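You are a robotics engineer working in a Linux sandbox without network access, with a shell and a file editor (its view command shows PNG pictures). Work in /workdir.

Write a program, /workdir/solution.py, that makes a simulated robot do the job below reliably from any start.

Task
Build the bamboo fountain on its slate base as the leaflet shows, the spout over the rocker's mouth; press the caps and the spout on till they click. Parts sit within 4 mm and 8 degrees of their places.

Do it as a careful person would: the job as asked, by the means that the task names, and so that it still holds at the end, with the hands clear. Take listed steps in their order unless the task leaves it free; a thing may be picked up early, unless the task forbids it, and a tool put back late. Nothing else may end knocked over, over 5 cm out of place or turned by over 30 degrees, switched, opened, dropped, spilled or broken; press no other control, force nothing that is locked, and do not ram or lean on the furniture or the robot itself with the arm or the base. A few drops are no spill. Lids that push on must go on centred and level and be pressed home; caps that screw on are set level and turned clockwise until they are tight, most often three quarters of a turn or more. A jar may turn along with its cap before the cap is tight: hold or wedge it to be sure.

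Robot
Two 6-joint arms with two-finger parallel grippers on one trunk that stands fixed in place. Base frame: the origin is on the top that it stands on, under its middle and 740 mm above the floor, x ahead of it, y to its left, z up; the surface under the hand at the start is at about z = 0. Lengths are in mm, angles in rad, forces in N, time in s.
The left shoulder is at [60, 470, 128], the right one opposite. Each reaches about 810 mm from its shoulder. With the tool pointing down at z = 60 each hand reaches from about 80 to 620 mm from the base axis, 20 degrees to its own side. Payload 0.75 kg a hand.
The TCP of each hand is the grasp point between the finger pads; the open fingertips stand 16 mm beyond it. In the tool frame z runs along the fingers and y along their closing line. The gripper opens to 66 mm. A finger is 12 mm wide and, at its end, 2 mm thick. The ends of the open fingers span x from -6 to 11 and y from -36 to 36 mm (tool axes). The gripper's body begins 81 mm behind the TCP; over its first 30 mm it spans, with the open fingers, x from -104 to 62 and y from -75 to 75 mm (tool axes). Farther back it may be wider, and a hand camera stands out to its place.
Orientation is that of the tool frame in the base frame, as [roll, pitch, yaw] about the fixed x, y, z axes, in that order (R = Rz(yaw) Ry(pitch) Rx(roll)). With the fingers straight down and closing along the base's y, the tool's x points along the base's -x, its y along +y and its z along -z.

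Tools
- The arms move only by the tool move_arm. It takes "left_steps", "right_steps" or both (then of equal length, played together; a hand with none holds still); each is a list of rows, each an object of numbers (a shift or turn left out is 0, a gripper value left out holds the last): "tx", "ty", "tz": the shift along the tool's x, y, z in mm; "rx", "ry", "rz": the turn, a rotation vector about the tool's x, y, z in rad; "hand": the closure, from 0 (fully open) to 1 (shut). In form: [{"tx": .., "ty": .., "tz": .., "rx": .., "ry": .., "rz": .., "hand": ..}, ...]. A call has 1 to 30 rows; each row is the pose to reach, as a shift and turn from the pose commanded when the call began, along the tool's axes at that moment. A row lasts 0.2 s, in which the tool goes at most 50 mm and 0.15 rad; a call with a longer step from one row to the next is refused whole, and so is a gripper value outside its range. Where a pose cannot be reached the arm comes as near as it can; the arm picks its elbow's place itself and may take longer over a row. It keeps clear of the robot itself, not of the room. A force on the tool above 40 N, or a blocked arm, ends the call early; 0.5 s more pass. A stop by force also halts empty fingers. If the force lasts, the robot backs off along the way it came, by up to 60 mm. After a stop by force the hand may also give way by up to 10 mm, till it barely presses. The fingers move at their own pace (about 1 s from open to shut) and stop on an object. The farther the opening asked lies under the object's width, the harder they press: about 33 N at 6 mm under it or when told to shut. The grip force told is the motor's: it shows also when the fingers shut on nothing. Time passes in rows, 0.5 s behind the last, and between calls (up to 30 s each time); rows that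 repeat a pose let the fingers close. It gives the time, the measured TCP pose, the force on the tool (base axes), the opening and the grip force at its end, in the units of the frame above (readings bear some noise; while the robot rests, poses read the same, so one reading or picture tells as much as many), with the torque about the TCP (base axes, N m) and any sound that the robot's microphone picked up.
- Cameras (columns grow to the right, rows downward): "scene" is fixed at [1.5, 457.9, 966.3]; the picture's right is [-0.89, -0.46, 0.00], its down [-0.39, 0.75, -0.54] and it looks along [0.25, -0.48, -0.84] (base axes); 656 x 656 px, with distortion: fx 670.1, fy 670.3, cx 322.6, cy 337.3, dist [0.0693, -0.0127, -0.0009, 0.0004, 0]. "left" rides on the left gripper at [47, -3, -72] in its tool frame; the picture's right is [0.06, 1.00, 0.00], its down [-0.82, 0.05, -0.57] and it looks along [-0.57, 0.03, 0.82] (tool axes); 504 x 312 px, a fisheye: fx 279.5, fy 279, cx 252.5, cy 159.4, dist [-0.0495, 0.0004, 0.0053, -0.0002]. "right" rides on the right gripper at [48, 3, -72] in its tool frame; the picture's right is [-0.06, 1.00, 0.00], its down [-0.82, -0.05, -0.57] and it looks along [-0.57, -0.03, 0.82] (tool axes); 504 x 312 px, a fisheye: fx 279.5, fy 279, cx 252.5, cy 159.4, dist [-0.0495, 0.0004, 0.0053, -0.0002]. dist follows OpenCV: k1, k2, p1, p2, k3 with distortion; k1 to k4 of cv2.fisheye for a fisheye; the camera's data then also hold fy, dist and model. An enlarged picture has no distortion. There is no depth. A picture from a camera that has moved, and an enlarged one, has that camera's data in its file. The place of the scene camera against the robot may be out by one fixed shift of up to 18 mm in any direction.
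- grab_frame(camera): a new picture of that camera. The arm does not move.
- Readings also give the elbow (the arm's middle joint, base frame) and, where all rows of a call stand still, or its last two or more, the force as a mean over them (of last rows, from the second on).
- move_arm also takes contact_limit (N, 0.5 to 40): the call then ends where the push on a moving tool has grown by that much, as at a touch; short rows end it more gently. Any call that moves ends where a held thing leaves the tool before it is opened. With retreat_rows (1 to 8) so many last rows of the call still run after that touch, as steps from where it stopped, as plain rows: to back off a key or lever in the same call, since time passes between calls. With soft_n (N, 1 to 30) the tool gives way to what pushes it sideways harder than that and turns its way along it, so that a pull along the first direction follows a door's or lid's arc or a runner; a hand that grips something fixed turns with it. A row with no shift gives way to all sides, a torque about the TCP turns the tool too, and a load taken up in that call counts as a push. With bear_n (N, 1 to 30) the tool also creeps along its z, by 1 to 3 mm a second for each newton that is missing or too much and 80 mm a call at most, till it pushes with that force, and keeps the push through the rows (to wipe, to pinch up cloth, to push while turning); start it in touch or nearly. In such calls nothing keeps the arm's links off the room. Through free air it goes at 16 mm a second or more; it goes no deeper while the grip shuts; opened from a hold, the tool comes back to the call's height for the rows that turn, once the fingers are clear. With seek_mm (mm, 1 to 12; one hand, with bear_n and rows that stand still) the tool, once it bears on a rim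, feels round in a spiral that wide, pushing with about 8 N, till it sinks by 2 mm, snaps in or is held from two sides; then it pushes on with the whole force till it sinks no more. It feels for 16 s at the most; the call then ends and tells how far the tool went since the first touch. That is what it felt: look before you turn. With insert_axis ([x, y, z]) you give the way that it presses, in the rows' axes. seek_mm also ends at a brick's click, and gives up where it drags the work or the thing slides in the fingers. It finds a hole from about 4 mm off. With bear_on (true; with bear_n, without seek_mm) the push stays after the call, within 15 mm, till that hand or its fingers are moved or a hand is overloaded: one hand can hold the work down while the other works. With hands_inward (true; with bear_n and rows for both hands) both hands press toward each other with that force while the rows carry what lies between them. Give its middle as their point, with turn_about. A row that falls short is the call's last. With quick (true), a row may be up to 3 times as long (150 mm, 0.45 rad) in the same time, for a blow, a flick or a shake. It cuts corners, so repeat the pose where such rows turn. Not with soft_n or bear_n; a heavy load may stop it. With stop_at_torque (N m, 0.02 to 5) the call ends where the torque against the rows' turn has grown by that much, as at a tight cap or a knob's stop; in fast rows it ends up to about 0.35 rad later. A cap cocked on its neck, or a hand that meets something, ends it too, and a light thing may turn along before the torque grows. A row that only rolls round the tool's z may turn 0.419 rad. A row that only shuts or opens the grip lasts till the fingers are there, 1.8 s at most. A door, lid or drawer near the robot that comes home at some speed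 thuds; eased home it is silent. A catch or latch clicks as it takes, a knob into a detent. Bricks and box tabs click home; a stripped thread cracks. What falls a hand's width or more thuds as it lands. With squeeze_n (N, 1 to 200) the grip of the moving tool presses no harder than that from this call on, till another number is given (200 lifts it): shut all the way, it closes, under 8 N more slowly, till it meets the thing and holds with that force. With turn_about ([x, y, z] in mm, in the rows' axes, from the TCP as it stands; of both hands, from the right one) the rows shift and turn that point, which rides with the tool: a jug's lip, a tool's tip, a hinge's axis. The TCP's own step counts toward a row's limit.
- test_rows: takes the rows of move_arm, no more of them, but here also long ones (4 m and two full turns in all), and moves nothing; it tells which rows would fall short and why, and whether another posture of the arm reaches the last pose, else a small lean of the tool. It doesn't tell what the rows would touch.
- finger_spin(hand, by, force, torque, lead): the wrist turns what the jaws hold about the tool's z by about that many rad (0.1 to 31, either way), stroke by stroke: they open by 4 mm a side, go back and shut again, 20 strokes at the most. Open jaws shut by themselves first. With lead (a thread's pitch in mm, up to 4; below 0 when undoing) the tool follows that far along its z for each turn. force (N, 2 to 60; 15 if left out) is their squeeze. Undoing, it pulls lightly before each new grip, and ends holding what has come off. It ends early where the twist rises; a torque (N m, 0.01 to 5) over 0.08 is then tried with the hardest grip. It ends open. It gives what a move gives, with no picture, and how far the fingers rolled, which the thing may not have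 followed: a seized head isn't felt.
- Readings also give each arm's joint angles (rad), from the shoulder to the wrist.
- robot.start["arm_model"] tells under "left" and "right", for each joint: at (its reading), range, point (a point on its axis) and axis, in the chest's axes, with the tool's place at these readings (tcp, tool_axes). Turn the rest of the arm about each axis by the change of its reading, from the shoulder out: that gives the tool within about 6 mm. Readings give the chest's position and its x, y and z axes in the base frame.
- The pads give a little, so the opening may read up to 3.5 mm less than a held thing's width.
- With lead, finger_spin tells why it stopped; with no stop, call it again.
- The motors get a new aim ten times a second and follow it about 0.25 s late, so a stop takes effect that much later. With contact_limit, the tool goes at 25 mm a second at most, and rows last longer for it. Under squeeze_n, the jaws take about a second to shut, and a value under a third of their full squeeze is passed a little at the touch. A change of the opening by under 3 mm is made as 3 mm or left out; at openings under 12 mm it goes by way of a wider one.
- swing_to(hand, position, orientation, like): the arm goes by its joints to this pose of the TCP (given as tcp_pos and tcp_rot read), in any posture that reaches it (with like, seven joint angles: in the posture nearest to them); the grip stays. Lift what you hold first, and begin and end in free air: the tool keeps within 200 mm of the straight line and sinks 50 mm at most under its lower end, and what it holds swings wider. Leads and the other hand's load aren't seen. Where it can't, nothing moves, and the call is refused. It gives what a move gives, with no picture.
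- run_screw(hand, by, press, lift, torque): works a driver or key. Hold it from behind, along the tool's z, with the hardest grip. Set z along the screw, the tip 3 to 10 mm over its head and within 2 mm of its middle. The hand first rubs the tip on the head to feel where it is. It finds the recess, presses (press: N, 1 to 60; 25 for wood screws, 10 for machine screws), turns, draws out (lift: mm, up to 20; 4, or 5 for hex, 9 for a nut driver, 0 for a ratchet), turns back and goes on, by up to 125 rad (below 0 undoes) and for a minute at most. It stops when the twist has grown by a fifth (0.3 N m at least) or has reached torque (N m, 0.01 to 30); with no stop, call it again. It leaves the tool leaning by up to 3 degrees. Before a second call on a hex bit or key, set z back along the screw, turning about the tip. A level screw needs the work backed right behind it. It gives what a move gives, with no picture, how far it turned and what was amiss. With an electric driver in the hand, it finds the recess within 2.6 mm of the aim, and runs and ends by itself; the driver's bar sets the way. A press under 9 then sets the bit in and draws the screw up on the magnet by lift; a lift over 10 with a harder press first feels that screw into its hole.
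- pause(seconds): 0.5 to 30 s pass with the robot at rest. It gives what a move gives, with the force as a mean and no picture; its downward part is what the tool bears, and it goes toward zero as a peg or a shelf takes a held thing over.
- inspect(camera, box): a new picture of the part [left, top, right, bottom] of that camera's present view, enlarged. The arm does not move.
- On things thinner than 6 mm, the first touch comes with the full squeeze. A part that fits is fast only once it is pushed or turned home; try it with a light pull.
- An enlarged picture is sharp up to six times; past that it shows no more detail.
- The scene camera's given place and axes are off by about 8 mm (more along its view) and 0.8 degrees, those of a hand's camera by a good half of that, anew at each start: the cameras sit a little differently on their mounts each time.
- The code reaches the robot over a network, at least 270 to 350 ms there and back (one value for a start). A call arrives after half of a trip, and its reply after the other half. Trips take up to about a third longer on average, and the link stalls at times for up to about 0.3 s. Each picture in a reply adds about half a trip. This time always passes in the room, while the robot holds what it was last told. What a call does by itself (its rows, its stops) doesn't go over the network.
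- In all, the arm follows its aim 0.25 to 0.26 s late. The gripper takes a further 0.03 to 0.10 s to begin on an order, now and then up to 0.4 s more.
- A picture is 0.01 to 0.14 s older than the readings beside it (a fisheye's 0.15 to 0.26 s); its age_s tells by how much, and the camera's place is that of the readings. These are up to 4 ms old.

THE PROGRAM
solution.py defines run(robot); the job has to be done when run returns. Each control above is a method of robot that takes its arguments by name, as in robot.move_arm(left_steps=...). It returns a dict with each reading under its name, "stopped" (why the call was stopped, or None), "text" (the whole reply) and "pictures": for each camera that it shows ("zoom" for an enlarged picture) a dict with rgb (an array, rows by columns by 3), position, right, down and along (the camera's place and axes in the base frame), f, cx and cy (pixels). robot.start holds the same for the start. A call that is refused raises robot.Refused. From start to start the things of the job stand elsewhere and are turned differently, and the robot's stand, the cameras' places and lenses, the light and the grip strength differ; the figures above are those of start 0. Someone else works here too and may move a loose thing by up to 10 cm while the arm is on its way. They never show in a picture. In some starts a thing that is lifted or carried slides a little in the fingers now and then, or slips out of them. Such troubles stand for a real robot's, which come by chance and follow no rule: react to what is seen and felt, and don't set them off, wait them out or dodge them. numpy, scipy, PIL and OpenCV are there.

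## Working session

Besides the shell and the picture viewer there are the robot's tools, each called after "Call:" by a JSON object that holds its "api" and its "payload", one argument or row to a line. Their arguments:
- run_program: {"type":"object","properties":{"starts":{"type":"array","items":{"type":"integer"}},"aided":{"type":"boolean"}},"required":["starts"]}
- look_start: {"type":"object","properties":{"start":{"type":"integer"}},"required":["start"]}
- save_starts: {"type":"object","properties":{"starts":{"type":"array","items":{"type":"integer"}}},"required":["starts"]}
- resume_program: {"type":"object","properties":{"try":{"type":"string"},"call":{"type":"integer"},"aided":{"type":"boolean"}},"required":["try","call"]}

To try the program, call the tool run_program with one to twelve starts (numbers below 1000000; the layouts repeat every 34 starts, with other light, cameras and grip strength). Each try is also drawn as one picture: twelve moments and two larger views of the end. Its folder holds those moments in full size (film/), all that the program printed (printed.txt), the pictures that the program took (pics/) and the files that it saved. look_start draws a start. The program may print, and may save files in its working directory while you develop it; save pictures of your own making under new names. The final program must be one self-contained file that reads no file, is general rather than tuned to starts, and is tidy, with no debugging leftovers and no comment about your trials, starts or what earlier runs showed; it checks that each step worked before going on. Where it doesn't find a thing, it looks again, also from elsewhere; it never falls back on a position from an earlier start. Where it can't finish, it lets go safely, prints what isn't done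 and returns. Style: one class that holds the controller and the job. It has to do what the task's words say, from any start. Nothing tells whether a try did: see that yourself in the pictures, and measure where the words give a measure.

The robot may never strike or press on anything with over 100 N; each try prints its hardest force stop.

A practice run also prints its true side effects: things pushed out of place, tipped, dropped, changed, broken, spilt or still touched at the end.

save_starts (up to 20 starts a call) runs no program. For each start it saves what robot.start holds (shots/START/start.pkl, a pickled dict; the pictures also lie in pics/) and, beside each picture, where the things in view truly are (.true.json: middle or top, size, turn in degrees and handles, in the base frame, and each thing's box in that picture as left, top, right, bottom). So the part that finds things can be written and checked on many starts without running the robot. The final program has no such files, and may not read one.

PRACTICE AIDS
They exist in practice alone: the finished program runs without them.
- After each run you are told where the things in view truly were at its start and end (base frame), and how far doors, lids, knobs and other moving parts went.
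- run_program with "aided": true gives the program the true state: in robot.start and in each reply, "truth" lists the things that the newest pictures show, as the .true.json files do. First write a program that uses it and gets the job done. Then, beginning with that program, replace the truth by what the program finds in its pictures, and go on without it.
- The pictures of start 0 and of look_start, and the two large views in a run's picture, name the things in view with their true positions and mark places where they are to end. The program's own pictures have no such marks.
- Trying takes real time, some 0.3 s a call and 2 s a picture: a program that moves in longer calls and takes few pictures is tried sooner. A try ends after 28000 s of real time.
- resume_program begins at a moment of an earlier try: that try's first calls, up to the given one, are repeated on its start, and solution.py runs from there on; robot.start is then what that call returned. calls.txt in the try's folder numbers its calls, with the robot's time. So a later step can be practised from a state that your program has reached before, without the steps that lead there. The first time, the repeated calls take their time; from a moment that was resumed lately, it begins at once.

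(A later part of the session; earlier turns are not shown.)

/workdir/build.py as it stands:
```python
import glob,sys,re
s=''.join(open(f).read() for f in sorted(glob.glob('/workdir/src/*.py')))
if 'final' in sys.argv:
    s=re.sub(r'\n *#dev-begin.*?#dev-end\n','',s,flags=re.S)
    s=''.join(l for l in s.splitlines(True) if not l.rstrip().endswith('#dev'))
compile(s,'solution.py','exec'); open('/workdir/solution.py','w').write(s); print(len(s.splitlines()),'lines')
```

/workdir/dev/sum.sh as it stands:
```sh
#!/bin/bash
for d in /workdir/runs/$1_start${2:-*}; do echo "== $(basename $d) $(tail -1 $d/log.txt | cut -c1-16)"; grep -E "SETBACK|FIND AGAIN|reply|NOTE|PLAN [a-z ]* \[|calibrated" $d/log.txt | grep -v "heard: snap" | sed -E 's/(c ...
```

Call:
{"api": "run_program", "payload": {
  "starts": [103,105,106,108,110,111,113,116,117,121],
  "aided": true
}}

```text
start 103: the program ran to its end; ended at 1474 s after 781 calls; force stops 0; side effects: none; picture: runs/020_start103/film.png
truly, at the start (base frame, mm): catch bowl middle [322.0, -335.0, 15.0], turned 60.0 degrees; knocking stone middle [205.0, -50.0, 18.0], turned -3.0 degrees; forked post middle [538.0, 450.0, 14.0], turned 174.0 degrees; forked post middle [532.0, 138.0, 14.0], turned -155.0 degrees; bamboo rocker middle [467.0, -215.0, 15.0], turned -117.0 degrees; bamboo column middle [276.0, -103.0, 50.0], turned -158.0 degrees; corded collar middle [217.0, 43.0, 7.0], turned 17.0 degrees; short cane middle [617.0, 367.0, 33.0], turned 68.0 degrees; medium cane middle [284.0, 438.0, 48.0], turned -110.0 degrees; long cane middle [268.0, 395.0, 57.0], turned -110.0 degrees; longest cane middle [300.0, 481.0, 66.0], turned -110.0 degrees; fence rail middle [475.0, 349.0, 6.0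], turned 83.0 degrees; post cap middle [331.0, -408.0, 11.0], turned -2.0 degrees; post cap middle [270.0, -207.0, 11.0], turned -159.0 degrees; bamboo spout middle [153.0, 226.0, 12.0], turned -89.0 degrees; slate base middle [357.0, 80.0, 80.0], turned -90.0 degrees
truly, at the end (base frame, mm): catch bowl middle [351.0, 159.0, 30.0], turned -144.0 degrees; knocking stone middle [351.0, -22.0, 33.0], turned -51.0 degrees; forked post middle [315.0, 75.0, 59.0], turned 90.0 degrees; forked post middle [386.0, 75.0, 59.0], turned 90.0 degrees; bamboo rocker middle [351.0, 63.0, 90.0], turned -90.0 degrees; bamboo column middle [406.0, 146.0, 72.0], turned -126.0 degrees; corded collar middle [406.0, 146.0, 129.0], turned -11.0 degrees; short cane middle [412.0, -38.0, 39.0], turned -16.0 degrees; medium cane middle [412.0, -12.0, 48.0], turned -167.0 degrees; long cane middle [412.0, 14.0, 57.0], turned -157.0 degrees; longest cane middle [412.0, 40.0, 66.0], turned 168.0 degrees; fence rail middle [413.0, 0.0, 53.0], turned 90.0 degrees; post cap middle [315.0, 75.0, 113.0], turned 45.0 degrees; post cap middle [386.0, 76.0, 114.0], turned 67.0 degrees; bamboo spout middle [386.0, 147.0, 157.0], turned -92.0 degrees; bamboo holder middle [309.0, 404.0, 11.0], turned -110.0 degrees
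Setback: the short cane slipped out of the fingers
Setback: the long cane slipped out of the fingers
Setback: the collar slipped out of the fingers
Setback: the right arm stopped: stopped in row 6 (right hand): the held thing left the tool; the commanded pose is now the measured one
The fountain is built.

start 105: the program ran to its end; ended at 1526 s after 847 calls; force stops 0; side effects: none; picture: runs/020_start105/film.png
truly, at the start (base frame, mm): catch bowl middle [225.0, -72.0, 15.0], turned -178.0 degrees; knocking stone middle [89.0, -241.0, 18.0], turned 40.0 degrees; forked post middle [158.0, 173.0, 14.0], turned -49.0 degrees; forked post middle [184.0, 75.0, 14.0], turned 83.0 degrees; bamboo rocker middle [411.0, -244.0, 15.0], turned -97.0 degrees; bamboo column middle [282.0, -154.0, 50.0], turned 179.0 degrees; corded collar middle [181.0, -236.0, 7.0], turned 92.0 degrees; medium cane middle [285.0, 343.0, 48.0], turned -90.0 degrees; long cane middle [285.0, 297.0, 57.0], turned -90.0 degrees; longest cane middle [285.0, 389.0, 66.0], turned -90.0 degrees; fence rail middle [435.0, 299.0, 6.0], turned 48.0 degrees; post cap middle [411.0, -447.0, 11.0], turned -33.0 degrees; post cap middle [340.0, -445.0, 11.0], turned 121.0 degrees; bamboo spout middle [429.0, 407.0, 12.0], turned 8.0 degrees; slate base middle [357.0, 30.0, 80.0], turned -90.0 degrees; bamboo holder middle [320.0, 320.0, 11.0], turned -90.0 degrees
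truly, at the end (base frame, mm): catch bowl middle [349.0, 107.0, 30.0], turned -75.0 degrees; knocking stone middle [351.0, -72.0, 33.0], turned -7.0 degrees; forked post middle [314.0, 25.0, 59.0], turned 90.0 degrees; forked post middle [386.0, 25.0, 59.0], turned 90.0 degrees; bamboo rocker middle [350.0, 13.0, 90.0], turned -90.0 degrees; bamboo column middle [406.0, 96.0, 72.0], turned -153.0 degrees; corded collar middle [406.0, 97.0, 129.0], turned -21.0 degrees; short cane middle [412.0, -88.0, 39.0], turned 109.0 degrees; medium cane middle [412.0, -62.0, 48.0], turned 137.0 degrees; long cane middle [412.0, -36.0, 57.0], turned -128.0 degrees; longest cane middle [412.0, -10.0, 66.0], turned -84.0 degrees; fence rail middle [412.0, -49.0, 53.0], turned 90.0 degrees; post cap middle [386.0, 25.0, 113.0], turned 142.0 degrees; post cap middle [314.0, 25.0, 113.0], turned 170.0 degrees; bamboo spout middle [386.0, 96.0, 157.0], turned -89.0 degrees; bamboo holder middle [320.0, 320.0, 11.0], turned -90.0 degrees
Setback: no free way for the left arm
Setback: the short cane slipped out of the fingers
Setback: the long cane slipped out of the fingers
Setback: the left arm stopped: stopped in row 7 (left hand): the held thing left the tool; the commanded pose is now the measured one
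Setback: the rocker slipped out of the fingers
The fountain is built.

start 106: the program ran to its end; ended at 1558 s after 910 calls; force stops 0; side effects: none; picture: runs/020_start106/film.png
truly, at the start (base frame, mm): catch bowl middle [350.0, -255.0, 15.0], turned 118.0 degrees; knocking stone middle [212.0, -101.0, 18.0], turned 81.0 degrees; forked post middle [486.0, 4.0, 14.0], turned -130.0 degrees; forked post middle [425.0, 308.0, 14.0], turned 52.0 degrees; bamboo rocker middle [525.0, -295.0, 15.0], turned 173.0 degrees; bamboo column middle [367.0, -164.0, 50.0], turned 39.0 degrees; corded collar middle [171.0, 129.0, 7.0], turned 4.0 degrees; short cane middle [219.0, 163.0, 33.0], turned 60.0 degrees; medium cane middle [301.0, 399.0, 48.0], turned -101.0 degrees; long cane middle [292.0, 354.0, 57.0], turned -101.0 degrees; longest cane middle [310.0, 444.0, 66.0], turned -101.0 degrees; fence rail middle [509.0, 351.0, 6.0], turned -42.0 degrees; post cap middle [100.0, -271.0, 11.0], turned 129.0 degrees; post cap middle [261.0, -225.0, 11.0], turned 82.0 degrees; bamboo spout middle [123.0, 217.0, 12.0], turned 128.0 degrees; slate base middle [357.0, 30.0, 80.0], turned -90.0 degrees
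truly, at the end (base frame, mm): catch bowl middle [351.0, 109.0, 30.0], turned 89.0 degrees; knocking stone middle [351.0, -72.0, 33.0], turned 45.0 degrees; forked post middle [315.0, 25.0, 59.0], turned 90.0 degrees; forked post middle [386.0, 25.0, 59.0], turned 90.0 degrees; bamboo rocker middle [349.0, 13.0, 90.0], turned -91.0 degrees; bamboo column middle [407.0, 97.0, 72.0], turned 79.0 degrees; corded collar middle [406.0, 96.0, 129.0], turned 142.0 degrees; short cane middle [412.0, -88.0, 39.0], turned 54.0 degrees; medium cane middle [412.0, -62.0, 48.0], turned 128.0 degrees; long cane middle [412.0, -36.0, 57.0], turned -124.0 degrees; longest cane middle [412.0, -10.0, 66.0], turned -152.0 degrees; fence rail middle [413.0, -49.0, 53.0], turned -90.0 degrees; post cap middle [315.0, 25.0, 113.0], turned -165.0 degrees; post cap middle [386.0, 25.0, 113.0], turned -66.0 degrees; bamboo spout middle [386.0, 95.0, 157.0], turned -88.0 degrees; bamboo holder middle [331.0, 370.0, 11.0], turned -101.0 degrees
Setback: the right arm cannot reach
Setback: the rail has shifted in the fingers
Setback: the fingers missed the collar
Setback: the right arm cannot reach
Setback: the cap slipped out of the fingers
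Setback: the spout slipped out of the fingers
The fountain is built.

start 108: the program ran to its end; ended at 1556 s after 882 calls; force stops 0; side effects: none; picture: runs/020_start108/film.png
truly, at the start (base frame, mm): catch bowl middle [177.0, -131.0, 15.0], turned -5.0 degrees; knocking stone middle [246.0, -490.0, 18.0], turned -96.0 degrees; forked post middle [359.0, 449.0, 14.0], turned -151.0 degrees; forked post middle [103.0, 208.0, 14.0], turned -166.0 degrees; bamboo rocker middle [459.0, -292.0, 15.0], turned -104.0 degrees; bamboo column middle [452.0, -428.0, 50.0], turned 32.0 degrees; corded collar middle [306.0, -309.0, 7.0], turned 20.0 degrees; short cane middle [153.0, 43.0, 33.0], turned 110.0 degrees; medium cane middle [278.0, 264.0, 48.0], turned -96.0 degrees; long cane middle [273.0, 219.0, 57.0], turned -96.0 degrees; longest cane middle [283.0, 310.0, 66.0], turned -96.0 degrees; fence rail middle [524.0, 272.0, 6.0], turned -64.0 degrees; post cap middle [326.0, -230.0, 11.0], turned 11.0 degrees; post cap middle [168.0, -363.0, 11.0], turned -85.0 degrees; bamboo spout middle [434.0, 198.0, 12.0], turned -20.0 degrees; bamboo holder middle [310.0, 238.0, 11.0], turned -96.0 degrees
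truly, at the end (base frame, mm): catch bowl middle [350.0, 59.0, 30.0], turned -37.0 degrees; knocking stone middle [352.0, -122.0, 33.0], turned 162.0 degrees; forked post middle [314.0, -25.0, 59.0], turned 90.0 degrees; forked post middle [386.0, -25.0, 59.0], turned 90.0 degrees; bamboo rocker middle [351.0, -38.0, 90.0], turned -90.0 degrees; bamboo column middle [406.0, 45.0, 72.0], turned -17.0 degrees; corded collar middle [407.0, 46.0, 129.0], turned 12.0 degrees; short cane middle [412.0, -138.0, 39.0], turned 75.0 degrees; medium cane middle [412.0, -113.0, 48.0], turned 105.0 degrees; long cane middle [412.0, -86.0, 57.0], turned -61.0 degrees; longest cane middle [412.0, -60.0, 66.0], turned -103.0 degrees; fence rail middle [411.0, -99.0, 53.0], turned 90.0 degrees; post cap middle [386.0, -25.0, 113.0], turned 65.0 degrees; post cap middle [314.0, -25.0, 113.0], turned 0.0 degrees; bamboo spout middle [386.0, 47.0, 157.0], turned -93.0 degrees; slate base middle [357.0, -20.0, 80.0], turned -90.0 degrees
Setback: the right arm cannot reach
Setback: the stone slipped out of the fingers
Setback: the right arm cannot reach
Setback: the spout slipped out of the fingers
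The fountain is built.

start 110: the program ran to its end; ended at 703 s after 308 calls; force stops 0; side effects: none; picture: runs/020_start110/film.png
truly, at the start (base frame, mm): catch bowl middle [203.0, -168.0, 15.0], turned 116.0 degrees; knocking stone middle [279.0, -58.0, 18.0], turned -34.0 degrees; forked post middle [224.0, 376.0, 14.0], turned 19.0 degrees; forked post middle [519.0, 528.0, 14.0], turned -13.0 degrees; bamboo rocker middle [493.0, -233.0, 15.0], turned 97.0 degrees; bamboo column middle [416.0, -77.0, 50.0], turned 44.0 degrees; corded collar middle [289.0, -384.0, 7.0], turned -63.0 degrees; short cane middle [584.0, 445.0, 33.0], turned 161.0 degrees; medium cane middle [285.0, 443.0, 48.0], turned -90.0 degrees; long cane middle [285.0, 397.0, 57.0], turned -90.0 degrees; longest cane middle [285.0, 489.0, 66.0], turned -90.0 degrees; fence rail middle [497.0, 253.0, 6.0], turned 77.0 degrees; post cap middle [172.0, 114.0, 11.0], turned -31.0 degrees; post cap middle [195.0, -39.0, 11.0], turned 165.0 degrees; bamboo spout middle [465.0, 409.0, 12.0], turned -81.0 degrees; slate base middle [357.0, 130.0, 80.0], turned -90.0 degrees
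truly, at the end (base frame, mm): catch bowl middle [203.0, -168.0, 15.0], turned 116.0 degrees; knocking stone middle [279.0, -58.0, 18.0], turned -34.0 degrees; forked post middle [224.0, 376.0, 14.0], turned 19.0 degrees; forked post middle [519.0, 528.0, 14.0], turned -13.0 degrees; bamboo rocker middle [493.0, -233.0, 15.0], turned 97.0 degrees; bamboo column middle [416.0, -77.0, 50.0], turned 44.0 degrees; corded collar middle [289.0, -384.0, 7.0], turned -63.0 degrees; short cane middle [412.0, 12.0, 39.0], turned 94.0 degrees; medium cane middle [412.0, 38.0, 48.0], turned 151.0 degrees; long cane middle [412.0, 64.0, 57.0], turned -133.0 degrees; longest cane middle [412.0, 90.0, 66.0], turned -120.0 degrees; fence rail middle [479.0, 188.0, 6.0], turned 80.0 degrees; post cap middle [172.0, 114.0, 11.0], turned -31.0 degrees; post cap middle [195.0, -39.0, 11.0], turned 165.0 degrees; bamboo spout middle [465.0, 409.0, 12.0], turned -81.0 degrees; bamboo holder middle [320.0, 420.0, 11.0], turned -90.0 degrees
Setback: the fingers missed the rail
Setback: no hand can get at the rail
Setback: no hand can get at the rail
Setback: no hand can get at the rail
Setback: no hand can get at the rail
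Setback: no hand can get at the rail
Setback: no hand can get at the rail
Not in place: rail, column, collar, stone, bowl, post, post, rocker, cap, cap, spout

start 111: the program ran to its end; ended at 1474 s after 838 calls; force stops 0; side effects: none; picture: runs/020_start111/film.png
truly, at the start (base frame, mm): catch bowl middle [318.0, -387.0, 15.0], turned -98.0 degrees; knocking stone middle [195.0, -96.0, 18.0], turned -57.0 degrees; forked post middle [268.0, 455.0, 14.0], turned 129.0 degrees; forked post middle [444.0, 247.0, 14.0], turned -23.0 degrees; bamboo rocker middle [535.0, -397.0, 15.0], turned 83.0 degrees; bamboo column middle [195.0, -202.0, 50.0], turned 98.0 degrees; corded collar middle [375.0, -250.0, 7.0], turned 131.0 degrees; short cane middle [119.0, 317.0, 33.0], turned -26.0 degrees; medium cane middle [300.0, 291.0, 48.0], turned -94.0 degrees; long cane middle [296.0, 245.0, 57.0], turned -94.0 degrees; longest cane middle [304.0, 337.0, 66.0], turned -94.0 degrees; fence rail middle [215.0, 159.0, 6.0], turned -101.0 degrees; post cap middle [247.0, -468.0, 11.0], turned 120.0 degrees; post cap middle [278.0, -266.0, 11.0], turned 170.0 degrees; bamboo spout middle [481.0, 384.0, 12.0], turned -46.0 degrees; slate base middle [357.0, -20.0, 80.0], turned -90.0 degrees
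truly, at the end (base frame, mm): catch bowl middle [351.0, 58.0, 30.0], turned -85.0 degrees; knocking stone middle [351.0, -122.0, 33.0], turned -93.0 degrees; forked post middle [314.0, -25.0, 59.0], turned 90.0 degrees; forked post middle [386.0, -25.0, 59.0], turned 90.0 degrees; bamboo rocker middle [350.0, -38.0, 90.0], turned -89.0 degrees; bamboo column middle [406.0, 46.0, 72.0], turned 151.0 degrees; corded collar middle [407.0, 46.0, 129.0], turned -159.0 degrees; short cane middle [412.0, -138.0, 39.0], turned 173.0 degrees; medium cane middle [412.0, -112.0, 48.0], turned 70.0 degrees; long cane middle [413.0, -86.0, 57.0], turned -107.0 degrees; longest cane middle [412.0, -60.0, 66.0], turned -109.0 degrees; fence rail middle [413.0, -98.0, 53.0], turned -90.0 degrees; post cap middle [314.0, -25.0, 114.0], turned 113.0 degrees; post cap middle [386.0, -25.0, 113.0], turned -135.0 degrees; bamboo spout middle [386.0, 45.0, 157.0], turned -86.0 degrees; bamboo holder middle [333.0, 266.0, 11.0], turned -94.0 degrees
Setback: no free way for the left arm
Setback: the right arm cannot reach
Setback: the left arm cannot reach
Setback: the right arm cannot reach
Setback: the spout slipped out of the fingers
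The fountain is built.

start 113: the program ran to its end; ended at 1552 s after 841 calls; force stops 0; side effects: none; picture: runs/020_start113/film.png
truly, at the start (base frame, mm): catch bowl middle [429.0, -204.0, 15.0], turned 107.0 degrees; knocking stone middle [202.0, 71.0, 18.0], turned -152.0 degrees; forked post middle [555.0, 293.0, 14.0], turned -75.0 degrees; forked post middle [182.0, 156.0, 14.0], turned 92.0 degrees; bamboo rocker middle [490.0, -339.0, 15.0], turned -165.0 degrees; bamboo column middle [508.0, -113.0, 50.0], turned -59.0 degrees; corded collar middle [321.0, -176.0, 7.0], turned -17.0 degrees; short cane middle [446.0, 281.0, 33.0], turned 166.0 degrees; medium cane middle [256.0, 425.0, 48.0], turned -102.0 degrees; long cane middle [247.0, 380.0, 57.0], turned -102.0 degrees; longest cane middle [265.0, 470.0, 66.0], turned -102.0 degrees; fence rail middle [468.0, 407.0, 6.0], turned -124.0 degrees; post cap middle [247.0, -346.0, 11.0], turned 150.0 degrees; post cap middle [310.0, -326.0, 11.0], turned 70.0 degrees; bamboo spout middle [562.0, 430.0, 12.0], turned 7.0 degrees; slate base middle [357.0, 80.0, 80.0], turned -90.0 degrees
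truly, at the end (base frame, mm): catch bowl middle [351.0, 159.0, 30.0], turned 5.0 degrees; knocking stone middle [350.0, -22.0, 33.0], turned 134.0 degrees; forked post middle [314.0, 75.0, 59.0], turned 90.0 degrees; forked post middle [386.0, 75.0, 59.0], turned 91.0 degrees; bamboo rocker middle [350.0, 63.0, 90.0], turned -90.0 degrees; bamboo column middle [406.0, 145.0, 72.0], turned -83.0 degrees; corded collar middle [406.0, 145.0, 129.0], turned -18.0 degrees; short cane middle [412.0, -38.0, 39.0], turned 133.0 degrees; medium cane middle [412.0, -13.0, 48.0], turned 125.0 degrees; long cane middle [412.0, 14.0, 57.0], turned -93.0 degrees; longest cane middle [412.0, 40.0, 66.0], turned -151.0 degrees; fence rail middle [412.0, 1.0, 53.0], turned 90.0 degrees; post cap middle [314.0, 75.0, 113.0], turned 137.0 degrees; post cap middle [386.0, 75.0, 113.0], turned -88.0 degrees; bamboo spout middle [386.0, 146.0, 157.0], turned -90.0 degrees; bamboo holder middle [286.0, 396.0, 11.0], turned -102.0 degrees
Setback: the rail slipped out of the fingers
Setback: the column slipped out of the fingers
Setback: the right arm stopped: stopped in row 6 (right hand): the held thing left the tool; the commanded pose is now the measured one
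Setback: the left arm stopped: stopped in row 7 (left hand): the held thing left the tool; the commanded pose is now the measured one
Setback: the rocker slipped out of the fingers
Setback: the right arm cannot reach
The fountain is built.

start 116: the program ran to its end; ended at 1460 s after 785 calls; force stops 0; side effects: none; picture: runs/020_start116/film.png
truly, at the start (base frame, mm): catch bowl middle [285.0, -166.0, 15.0], turned -88.0 degrees; knocking stone middle [277.0, -329.0, 18.0], turned -105.0 degrees; forked post middle [346.0, 526.0, 14.0], turned -154.0 degrees; forked post middle [151.0, 246.0, 14.0], turned -18.0 degrees; bamboo rocker middle [426.0, -227.0, 15.0], turned -90.0 degrees; bamboo column middle [100.0, -76.0, 50.0], turned 154.0 degrees; corded collar middle [453.0, -456.0, 7.0], turned 134.0 degrees; short cane middle [471.0, 184.0, 33.0], turned -130.0 degrees; medium cane middle [235.0, 343.0, 48.0], turned -90.0 degrees; long cane middle [235.0, 297.0, 57.0], turned -90.0 degrees; longest cane middle [235.0, 389.0, 66.0], turned -90.0 degrees; fence rail middle [460.0, 297.0, 6.0], turned -160.0 degrees; post cap middle [196.0, -193.0, 11.0], turned 101.0 degrees; post cap middle [102.0, -287.0, 11.0], turned -116.0 degrees; bamboo spout middle [457.0, 87.0, 12.0], turned -112.0 degrees; slate base middle [307.0, 30.0, 80.0], turned -90.0 degrees
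truly, at the end (base frame, mm): catch bowl middle [300.0, 107.0, 30.0], turned -62.0 degrees; knocking stone middle [300.0, -73.0, 33.0], turned -115.0 degrees; forked post middle [264.0, 25.0, 59.0], turned 90.0 degrees; forked post middle [336.0, 25.0, 59.0], turned 90.0 degrees; bamboo rocker middle [299.0, 13.0, 90.0], turned -90.0 degrees; bamboo column middle [355.0, 96.0, 72.0], turned 131.0 degrees; corded collar middle [356.0, 95.0, 129.0], turned -148.0 degrees; short cane middle [362.0, -88.0, 39.0], turned -165.0 degrees; medium cane middle [362.0, -62.0, 48.0], turned -60.0 degrees; long cane middle [362.0, -36.0, 57.0], turned -121.0 degrees; longest cane middle [362.0, -10.0, 66.0], turned -120.0 degrees; fence rail middle [362.0, -49.0, 53.0], turned 90.0 degrees; post cap middle [336.0, 25.0, 113.0], turned 136.0 degrees; post cap middle [264.0, 25.0, 113.0], turned -28.0 degrees; bamboo spout middle [336.0, 97.0, 157.0], turned -94.0 degrees; bamboo holder middle [270.0, 320.0, 11.0], turned -90.0 degrees
Setback: the short cane slipped out of the fingers
Setback: the rail slipped out of the fingers
Setback: the column slipped out of the fingers
Setback: the spout slipped out of the fingers
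The fountain is built.

start 117: the program ran to its end; ended at 1471 s after 822 calls; force stops 0; side effects: none; picture: runs/020_start117/film.png
truly, at the start (base frame, mm): catch bowl middle [442.0, -92.0, 15.0], turned -79.0 degrees; knocking stone middle [199.0, -411.0, 18.0], turned -51.0 degrees; forked post middle [103.0, 180.0, 14.0], turned -52.0 degrees; forked post middle [273.0, 482.0, 52.0], turned -130.0 degrees; bamboo rocker middle [379.0, -246.0, 15.0], turned 95.0 degrees; bamboo column middle [58.0, -313.0, 50.0], turned -48.0 degrees; corded collar middle [425.0, -401.0, 7.0], turned -25.0 degrees; short cane middle [466.0, 307.0, 33.0], turned -143.0 degrees; medium cane middle [211.0, 340.0, 48.0], turned -88.0 degrees; long cane middle [212.0, 294.0, 57.0], turned -88.0 degrees; longest cane middle [209.0, 386.0, 66.0], turned -88.0 degrees; fence rail middle [358.0, 399.0, 6.0], turned -103.0 degrees; post cap middle [300.0, -385.0, 11.0], turned -97.0 degrees; post cap middle [214.0, -162.0, 11.0], turned -101.0 degrees; bamboo spout middle [374.0, 239.0, 12.0], turned -139.0 degrees; slate base middle [307.0, 30.0, 80.0], turned -90.0 degrees
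truly, at the end (base frame, mm): catch bowl middle [300.0, 109.0, 30.0], turned -116.0 degrees; knocking stone middle [300.0, -72.0, 33.0], turned 60.0 degrees; forked post middle [336.0, 25.0, 59.0], turned 90.0 degrees; forked post middle [265.0, 25.0, 59.0], turned 90.0 degrees; bamboo rocker middle [301.0, 12.0, 90.0], turned -90.0 degrees; bamboo column middle [357.0, 96.0, 72.0], turned 121.0 degrees; corded collar middle [356.0, 97.0, 129.0], turned -25.0 degrees; short cane middle [362.0, -88.0, 39.0], turned 157.0 degrees; medium cane middle [362.0, -62.0, 48.0], turned -72.0 degrees; long cane middle [362.0, -36.0, 57.0], turned -94.0 degrees; longest cane middle [362.0, -10.0, 66.0], turned -116.0 degrees; fence rail middle [363.0, -50.0, 53.0], turned -90.0 degrees; post cap middle [265.0, 25.0, 113.0], turned -45.0 degrees; post cap middle [336.0, 25.0, 113.0], turned -64.0 degrees; bamboo spout middle [336.0, 95.0, 157.0], turned -88.0 degrees; bamboo holder middle [247.0, 318.0, 11.0], turned -88.0 degrees
Setback: the short cane slipped out of the fingers
Setback: the right arm cannot reach
Setback: the right arm cannot reach
Setback: the right arm cannot reach
The fountain is built.

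start 121: the program ran to its end; ended at 1485 s after 877 calls; force stops 0; side effects: none; picture: runs/020_start121/film.png
truly, at the start (base frame, mm): catch bowl middle [267.0, -296.0, 15.0], turned -102.0 degrees; knocking stone middle [376.0, -102.0, 18.0], turned 163.0 degrees; forked post middle [399.0, 462.0, 14.0], turned 99.0 degrees; forked post middle [177.0, 212.0, 52.0], turned -100.0 degrees; bamboo rocker middle [464.0, -258.0, 15.0], turned -88.0 degrees; bamboo column middle [94.0, -346.0, 50.0], turned 43.0 degrees; corded collar middle [227.0, -407.0, 7.0], turned -136.0 degrees; short cane middle [502.0, 287.0, 33.0], turned 116.0 degrees; medium cane middle [235.0, 393.0, 48.0], turned -90.0 degrees; long cane middle [235.0, 347.0, 57.0], turned -90.0 degrees; longest cane middle [242.0, 432.0, 66.0], turned -77.0 degrees; fence rail middle [102.0, 338.0, 6.0], turned 15.0 degrees; post cap middle [150.0, -20.0, 11.0], turned -85.0 degrees; post cap middle [34.0, -91.0, 11.0], turned 168.0 degrees; bamboo spout middle [394.0, 311.0, 12.0], turned -179.0 degrees; slate base middle [307.0, 80.0, 80.0], turned -90.0 degrees
truly, at the end (base frame, mm): catch bowl middle [300.0, 159.0, 30.0], turned 76.0 degrees; knocking stone middle [299.0, -23.0, 33.0], turned 113.0 degrees; forked post middle [264.0, 75.0, 59.0], turned 89.0 degrees; forked post middle [336.0, 75.0, 59.0], turned -90.0 degrees; bamboo rocker middle [300.0, 62.0, 90.0], turned -90.0 degrees; bamboo column middle [356.0, 147.0, 72.0], turned -157.0 degrees; corded collar middle [356.0, 147.0, 129.0], turned 132.0 degrees; short cane middle [362.0, -38.0, 39.0], turned 85.0 degrees; medium cane middle [362.0, -12.0, 48.0], turned 178.0 degrees; long cane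 middle [362.0, 14.0, 57.0], turned 172.0 degrees; longest cane middle [362.0, 40.0, 66.0], turned -86.0 degrees; fence rail middle [362.0, 1.0, 53.0], turned 89.0 degrees; post cap middle [336.0, 75.0, 113.0], turned -74.0 degrees; post cap middle [264.0, 75.0, 113.0], turned 82.0 degrees; bamboo spout middle [336.0, 146.0, 157.0], turned -89.0 degrees; bamboo holder middle [270.0, 370.0, 11.0], turned -90.0 degrees
Setback: the long cane slipped out of the fingers
Setback: the left arm cannot reach
Setback: the cap slipped out of the fingers
Setback: the right arm cannot reach
The fountain is built.
```

```bash
cd /workdir/dev && ./sum.sh 020 110 190; grep -E "rail|found" ../runs/020_start110/log.txt | cut -c1-190; grep -B3 "cannot reach" ../runs/020_start117/log.txt | cut -c1-120; grep -A8 "SETBACK" ../runs/020_start106/log.txt | cut -c1-170 | head -40; ls ../runs/020_start110 | grep -v "^v0"; cat rec.py
```

```text
== 020_start110 [ 702.6 c  94] E
[ 132.8 c   9] calibrated left [0, 2, 3, 2, 0, 2, 2, 3, 1, 1, 1]
[ 228.9 c  13] calibrated right [3, 2, 4, 2, 4, 6, 4, 3, 6, 4, 11]
[ 594.1 c  52] SETBACK the fingers missed the rail
[ 604.0 c  54] FIND AGAIN ['rail'] [506.073 257.655  -0.374]
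[ 634.3 c  61] SETBACK no hand can get at the rail
[ 652.2 c  68] SETBACK no hand can get at the rail
[ 665.4 c  74] SETBACK no hand can get at the rail
[ 665.4 c  81] SETBACK no hand can get at the rail
[ 665.4 c  87] SETBACK no hand can get at the rail
[ 665.4 c  94] SETBACK no hand can get at the rail
[ 316.6 c  18] found holder [327.7 423.2   9.7] z [-0.    0.01  1.  ] fill 0.91 match 0.85 shown 2.81
[ 336.4 c  40] found rocker [ 501.8 -229.4   15.7] z [0.   0.01 1.  ] fill 0.95 match 0.89 shown 3.09
[ 336.4 c  40] found column [425.2 -73.3  50.5] z [-0. -0.  1.] fill 0.95 match 0.96 shown 1.97
[ 336.4 c  40] found bowl [ 212.1 -164.4   14.6] z [0.   0.01 1.  ] fill 0.92 match 0.93 shown 2.93
[ 336.4 c  40] found spout [474.1 412.9  11.7] z [-0.99 -0.15 -0.01] fill 0.99 match 0.92 shown 4.0
[ 336.4 c  41] found post [528.6 531.   13.4] z [-0.23 -0.97  0.  ] fill 0.94 match 0.95 shown 2.69
[ 336.4 c  41] found stone [288.2 -53.6  19.9] z [ 0.01 -0.03  1.  ] fill 0.96 match 0.85 shown 2.0
[ 336.4 c  41] found post [233.9 379.   14.2] z [ 0.32 -0.95 -0.  ] fill 0.88 match 0.87 shown 3.0
[ 336.4 c  41] found rail [505.8 257.    5.5] z [0. 0. 1.] fill 0.79 match 0.99 shown 2.0
[ 336.4 c  41] found collar [ 298.3 -380.     6.4] z [ 0.   -0.02  1.  ] fill 0.85 match 0.94 shown 2.0
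[ 336.4 c  41] found cap [182.2 117.1  11.2] z [-0.  0.  1.] fill 0.77 match 0.86 shown 2.71
[ 336.4 c  41] found cap [204.2 -35.4  10.9] z [-0. -0.  1.] fill 0.71 match 0.92 shown 3.0
[ 336.4 c  41] found short cane [593.  448.1  32.6] z [-0.  0.  1.] fill 0.88 match 0.9 shown 3.83
[ 336.4 c  41] found longest cane [294.4 492.4  64.7] z [-0. -0.  1.] fill 0.76 match 0.93 shown 3.56
[ 336.4 c  41] found long cane [294.8 400.   56.3] z [-0. -0.  1.] fill 0.74 match 0.82 shown 3.45
[ 336.4 c  41] found medium cane [295.1 446.3  47.3] z [-0.01 -0.01  1.  ] fill 0.71 match 0.83 shown 3.32
[ 576.7 c  51] PLAN rail left final cost 0.17 pad [ 0.  0. 10.] z [-0.059 -0.253 -0.966] [-0.    -0.259 -0.966] 42 42
[ 583.3 c  52]   v047 locate rail 0.00/0 1.00/334 0.87/309 0.69/40 strain 1.12
[ 594.1 c  52]   gripped rail 0.0 of 24 23.3 [[-1.9, 1.7, -2.4], [-1.5, -1.0, -2.6], [0.2, -0.9, -3.2], [0.5, 0.2, -0.2]]
[ 594.1 c  52] SETBACK the fingers missed the rail
[ 599.9 c  52] PLAN rail left final cost 0.28 pad [ 0.  0. 10.] z [ 0.001  0.001 -1.   ] [-0. -0. -1.] 42 42
[ 604.0 c  54]   v048 locate rail 0.01/114 0.38/447 0.18/278 0.00/0 strain 5.13
[ 604.0 c  54] FIND AGAIN ['rail'] [506.073 257.655  -0.374]
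[ 634.3 c  55] found rail [478.6 781.3   5.9] z [ 0. -0.  1.] fill 0.85 match 0.93 shown 0.55
[ 634.3 c  61] SETBACK no hand can get at the rail
[ 652.2 c  68] SETBACK no hand can get at the rail
[ 665.4 c  74] SETBACK no hand can get at the rail
[ 665.4 c  81] SETBACK no hand can get at the rail
[ 665.4 c  87] SETBACK no hand can get at the rail
[ 665.4 c  94] SETBACK no hand can get at the rail
[ 702.6 c  94] END ['rail', 'column', 'collar', 'stone', 'bowl', 'post', 'post', 'rocker', 'cap', 'cap', 'spout']
[ 727.8 c  51]   gripped collar 33.6 of 35 33.2 [[-0.3, 1.2, -0.1], [-0.9, 0.4, -0.5]]
[ 735.7 c  51]   v055 load collar 1.00/8 0.95/89 0.98/123 1.00/371 strain 2.85
[ 735.7 c  51]     grip [ 0.536  0.213 -0.374] [ 0.    -0.166  0.317] trim [-0.353 -1.555 -0.909] [-0.053  0.021 -0.022]
[ 735.7 c  51] SETBACK the right arm cannot reach
--
[1073.2 c  67]   gripped cap 34.3 of 36 32.4 [[-0.1, 0.5, 0.9], [0.9, 1.3, -0.8], [0.1, 1.7, 1.5], [0.5, 0.4, 1.5]]
[1079.9 c  67]   v086 load cap 0.99/14 0.97/153 0.98/172 0.96/267 strain 2.34
[1079.9 c  67]     grip [1.782 0.308 1.17 ] [-0.198  0.503  0.196] trim [ 0.052 -0.328 -0.149] [-0.056  0.204  0.021] ti
[1079.9 c  67] SETBACK the right arm cannot reach
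--
[1158.5 c  71]   gripped cap 34.3 of 36 33.6 [[-0.6, 0.4, -2.4], [-0.4, -0.3, -0.4], [-0.0, -0.2, -1.1]]
[1166.2 c  72]   v094 load cap 0.95/66 0.82/88 0.98/168 0.97/385 strain 2.03
[1166.2 c  72]     grip [-0.142  0.147  0.54 ] [0.108 0.253 0.051] trim [-0.289 -0.446 -0.4  ] [ 0.    -0.143 -0.032] ti
[1166.2 c  72] SETBACK the right arm cannot reach
[ 403.0 c  42] SETBACK the right arm cannot reach
[ 408.2 c  42] PLAN short cane right final cost 0.24 pad [ 0.341  0.282 54.01 ] z [ 0.24   0.433 -0.869] [-0.004  0.5   -0.866] None 29.9
[ 413.7 c  42]   v032 load short cane 0.00/0 0.92/154 0.97/126 1.00/427 strain 1.71
[ 413.7 c  42]     grip [-0.02  -0.018 -0.447] [-0.395  0.004 -0.169] trim [-0.383 -0.3   -0.461] [ 0.018 -0.032  0.053] tip [-0.573 -0.486 -0.065] match 0.93
[ 419.3 c  43]   v033 load short cane 0.00/0 0.91/163 0.94/126 1.00/440 strain 1.96
[ 419.3 c  43]     grip [ 0.192 -0.238  0.105] [-0.103 -0.161 -0.324] trim [0.85  0.585 0.954] [ 0.1   -0.039 -0.048] tip [1.203 0.733 0.768] match 0.91
[ 419.3 c  43]     align [ 0.902  0.628 -1.134] 0.19 [[-1.2, -0.2, -3.9], [-0.8, 0.2, 2.0], [0.3, 0.1, 1.9]]
[ 428.6 c  43]     lower [(16.9, -0.6, 0.2, 16.0, 1.9), (12.9, 0.2, 0.4, 13.6, 0.5), (8.9, 0.3, 0.3, 9.1, 3.0), (2.0, 0.5, -0.2, 3.8, 2.8), (-2.0, 0.4, -0.1, 0.2, 4.1), (
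[ 428.6 c  44]   v034 load short cane 0.00/0 0.88/112 0.89/90 1.00/389 strain 1.77
--
[ 679.8 c  52] SETBACK the rail has shifted in the fingers
[ 685.2 c  54] PLAN rail left [150.  17.  54.] cost 4.24 pad [-0.899  0.094 13.34 ] z [-0.002 -0.514 -0.858] [-0.216 -0.502 -0.838] None 42.5
[ 695.9 c  55]   v058 load rail 1.00/338 1.00/88 0.93/337 0.98/98 strain 6.59
[ 695.9 c  55]     grip [-1.713 -0.153 -0.524] [0.301 1.156 0.117] trim [0.493 2.124 0.765] [ 1.617 -0.734 -0.079] tip [ 1.381  3.839 -0.059] match 0.96
[ 698.9 c  55]   v059 load rail 1.00/346 1.00/88 0.91/342 1.00/95 strain 2.06
[ 698.9 c  55]     grip [ 0.655 -0.111 -0.053] [-0.025  0.26  -0.1  ] trim [-0.191  0.35   0.009] [ 0.39  -0.195 -0.076] tip [-0.281 -0.136  0.3  ] match 0.95
[ 698.9 c  55]     align [0.159 2.032 5.327] 0.32 [[0.5, 0.7, -8.0], [-0.1, 0.0, 1.0], [-0.4, -2.2, -5.0]]
[ 704.4 c  55]     lower [(2.0, 0.1, 0.8, 1.1, 2.9), (-2.0, -0.0, -0.9, -0.2, 5.8), (-3.0, 0.3, -1.6, 0.1, 5.8)]
[ 710.1 c  55]   v060 locate rail 1.00/371 0.91/259 0.91/368 1.00/91 strain 6.12
--
[ 853.7 c  60] SETBACK the fingers missed the collar
[ 859.4 c  60] PLAN collar left final cost 0.07 pad [ 0.  0. 10.] z [-0.003 -0.008 -1.   ] [ 0.  0. -1.] 53 53
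[ 861.1 c  62]   v072 locate collar 0.00/154 0.01/150 0.24/136 1.00/122 strain 6.24
[ 861.1 c  62]     moved [-11.124  22.74    2.627] [-4.097 -1.63   0.19 ] trim [ 0.267  0.251 -0.065] fill [0. 0. 0.] match 0.08
[ 861.1 c  62]     board slate base 0.95 0.97 [0.707 0.001]
[ 861.1 c  62]     board holder 0 0 [0. 0.]
[ 861.1 c  62] NOTE moved collar
[ 861.1 c  62] FIND AGAIN ['collar'] [175.024 130.645   0.163]
[ 888.2 c  62] search 73 6 views; MB 249
--
[1028.8 c  69] SETBACK the right arm cannot reach
[1033.8 c  69] PLAN bowl right final cost 0.19 pad [-0.158  0.358 24.664] z [ 0.123  0.481 -0.868] [ 0.438  0.242 -0.866] None 66.0
[1041.0 c  70]   v086 load bowl 0.00/0 0.95/238 1.00/268 0.92/95 strain 1.45
[1041.0 c  70]     grip [-0.169 -0.051 -0.202] [-0.036 -0.052 -0.133] trim [-1.388 -0.173  0.495] [-0.015  0.173 -0.014] tip [-1.398 -0.203  0.75 ] match 0.97
[1050.8 c  70]   v087 load bowl 0.00/0 0.99/248 1.00/271 0.95/88 strain 1.08
[1050.8 c  70]     grip [ 0.286  0.134 -0.496] [-0.09  -0.021 -0.16 ] trim [0.982 0.123 0.681] [-0.02   0.02  -0.023] tip [ 0.482 -0.01   0.967] match 0.98
[1050.8 c  70]     align [-0.089 -0.49   0.563] 0.19 [[1.8, -1.4, -13.0], [1.7, -0.2, -2.3], [1.4, -0.1, 0.3], [-0.5, -2.1, -6.4], [1.1, 2.6, 5.3], [0.6, 0.5, 0.4]]
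[1057.4 c  70]     lower [(9.0, -0.1, -1.2, 7.0, 1.1), (5.0, 0.5, -0.8, 5.3, 2.4), (1.0, 0.8, -0.3, 1.9, 2.2), (-3.0, 1.3, 0.1, 1.7, 5.3)]
[1057.4 c  70]   v088 load bowl 0.00/0 0.99/193 0.99/242 0.98/80 strain 1.4
--
calls.txt
film
film.png
fits.pkl
log.txt
moves.txt
pics
printed.txt
search026.pkl
search049.pkl
solution.py
from util import *
import os,time,json
os.system('python /workdir/build.py >/dev/null') if 'nobuild' not in sys.argv else 0
G={}; exec(compile(open('/workdir/solution.py').read(),'/workdir/solution.py','exec'),G); globals().update({k:v for k,v in G.items() if k[0]!='_'})
KINDS={k.name:k for k in CANES+[POST,ROCKER,SPOUT,COLUMN,COLLAR,CAP,BOWL,STONE,RAIL,BASE,HOLDER,LEAFLET]}
def restore(state):
    b=FountainBuilder.__new__(FountainBuilder); vars(b).update(state[0]); b.reply={'time_s':0}
    b.things=[Bag(**dict(t,kind=KINDS[t['kind']])) for t in state[1]]; b.base=b.things[0]; b.dev=b.dev_fit=b.dev_show=b.dev_findings=b.dev_found=lambda *a:None
    b.steps=leaflet_steps(); b.suspects=[]
    return b
def mkviews(d,vs):
    pics=sorted(glob.glob(d+'/pics/*_zoom.png'),key=lambda p:int(os.path.basename(p).split('_')[0])); views=[]
    forms=[PLINTH, MAST, UPPER_LINK, LOWER_LINK, WRIST, PALM, FINGERTIP, FINGER_ROOT]
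    for v in vs:
        v=dict(v)
        if 'number' in v: v['rgb']=cv2.imread(pics[v['number']-1])[:,:,::-1].copy(); v['robot']=[(forms[i],T,m) for i,T,m in v['robot']]
        else: v['rgb']=cv2.imdecode(v['rgb'],1)
        views.append(make_view(v,v['camera'],v['balance'],v['robot'])); views[-1].arm=v['arm']
    return views
def get(f):
    state,kinds,vs=pickle.load(open(f,'rb'))
    return restore(state),[KINDS[k] for k in kinds],mkviews(os.path.dirname(f),vs)
def fits(d):
    f=open(d+'/fits.pkl','rb')
    while True:
        try: yield pickle.load(f)
        except EOFError: return
def drawn(v,things=()):
    im=v.rgb.copy()
    for c,L in (((255,255,0),v.robot),((255,0,255),[(t.kind.form,inv(v.camera)@t.T,0) for t in things])):
      for f,T,m in L:
        for s in f.solids:
            P=apply(T,s.points)
            if P[:,2].min()>10: cv2.polylines(im,[cv2.convexHull(project(v,P).round().astype(np.int32))],True,c,1)
    return im
def desc(f): return '%-13s'%f.kind.name+str(np.round(apply(f.T,f.kind.form.centre)))+str(np.round(f.T[:3,2],2))+' fill %.2f match %.2f shown %.1f worth %.0f'%(f.fill,f.match,f.shown,f.worth)
if __name__=='__main__':
    b,kinds,views=get(sys.argv[1]); F=[]
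    b.dev_findings=F.append; b.dev_found=lambda f:print('FOUND',desc(f))
    import cProfile,pstats; p=cProfile.Profile(); p.enable()
    b.recognise([k for k in kinds if not k.holds],views); print([k.name for k in b.recognise([k for k in kinds if k.holds],views)])
    p.disable()
    if 'prof' in sys.argv: pstats.Stats(p).sort_stats('tottime').print_stats(8)
    for f in [f for L in F for f in L if any(a in f.kind.name for a in sys.argv[2:])][:12]: print(desc(f))
    sheet([drawn(v,b.things) for v in views][:24],6,size=330)
```

View /workdir/runs/020_start110/film.png

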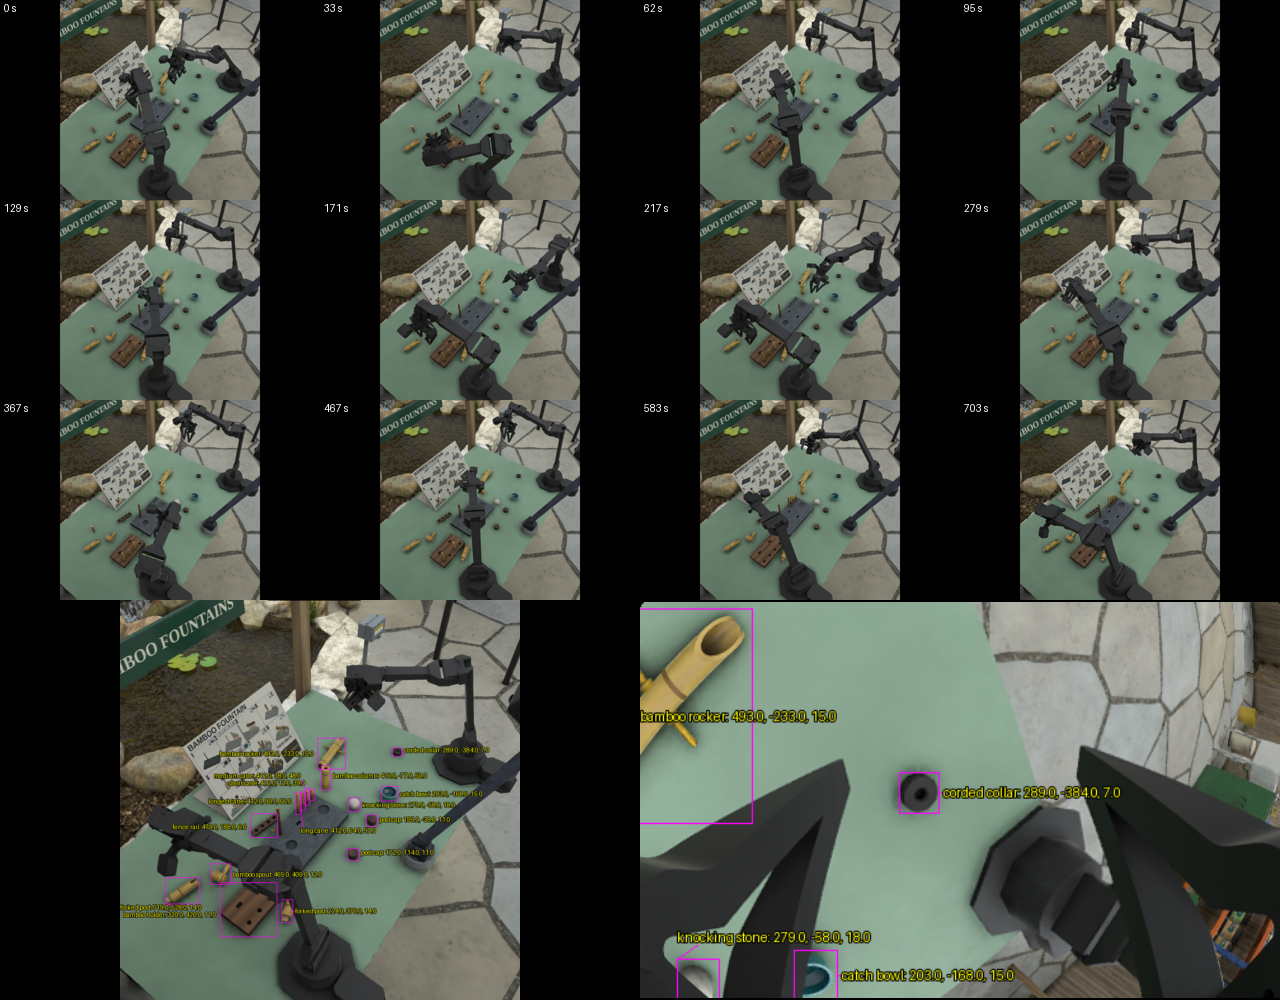

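```bash
cd /workdir/dev && OMP_NUM_THREADS=1 python rec.py ../runs/020_start110/search049.pkl rail; grep "table" ../runs/020_start110/log.txt
```

```text
FOUND rail         [479. 781.   6.][ 0. -0.  1.] fill 0.85 match 0.93 shown 0.6 worth 82
[]
rail         [479. 781.   6.][ 0. -0.  1.] fill 0.85 match 0.93 shown 0.6 worth 82
rail         [489. 192.   5.][0.01 0.   1.  ] fill 0.73 match 0.94 shown 3.9 worth 76
rail         [484. 776.  12.][-0. -1. -0.] fill 0.86 match 0.67 shown 0.3 worth 37
rail         [571. 777.  12.][-0.02 -1.   -0.  ] fill 0.87 match 0.48 shown 0.4 worth 20
rail         [571. 777.  12.][0.02 1.   0.  ] fill 0.87 match 0.47 shown 0.3 worth 19
rail         [485. 189.  12.][-0.98  0.18  0.1 ] fill 0.73 match 0.45 shown 3.9 worth 17
rail         [485. 189.  12.][ 0.98 -0.18 -0.1 ] fill 0.72 match 0.45 shown 3.9 worth 16
rail         [480. 782.  12.][0. 1. 0.] fill 0.00 match 0.00 shown 0.0 worth 0
[   0.0 c   2] table scene [-530.  770.]
[ 146.6 c  10] table left [-530.  770.]
[ 244.3 c  14] table right [-530.  770.]
```

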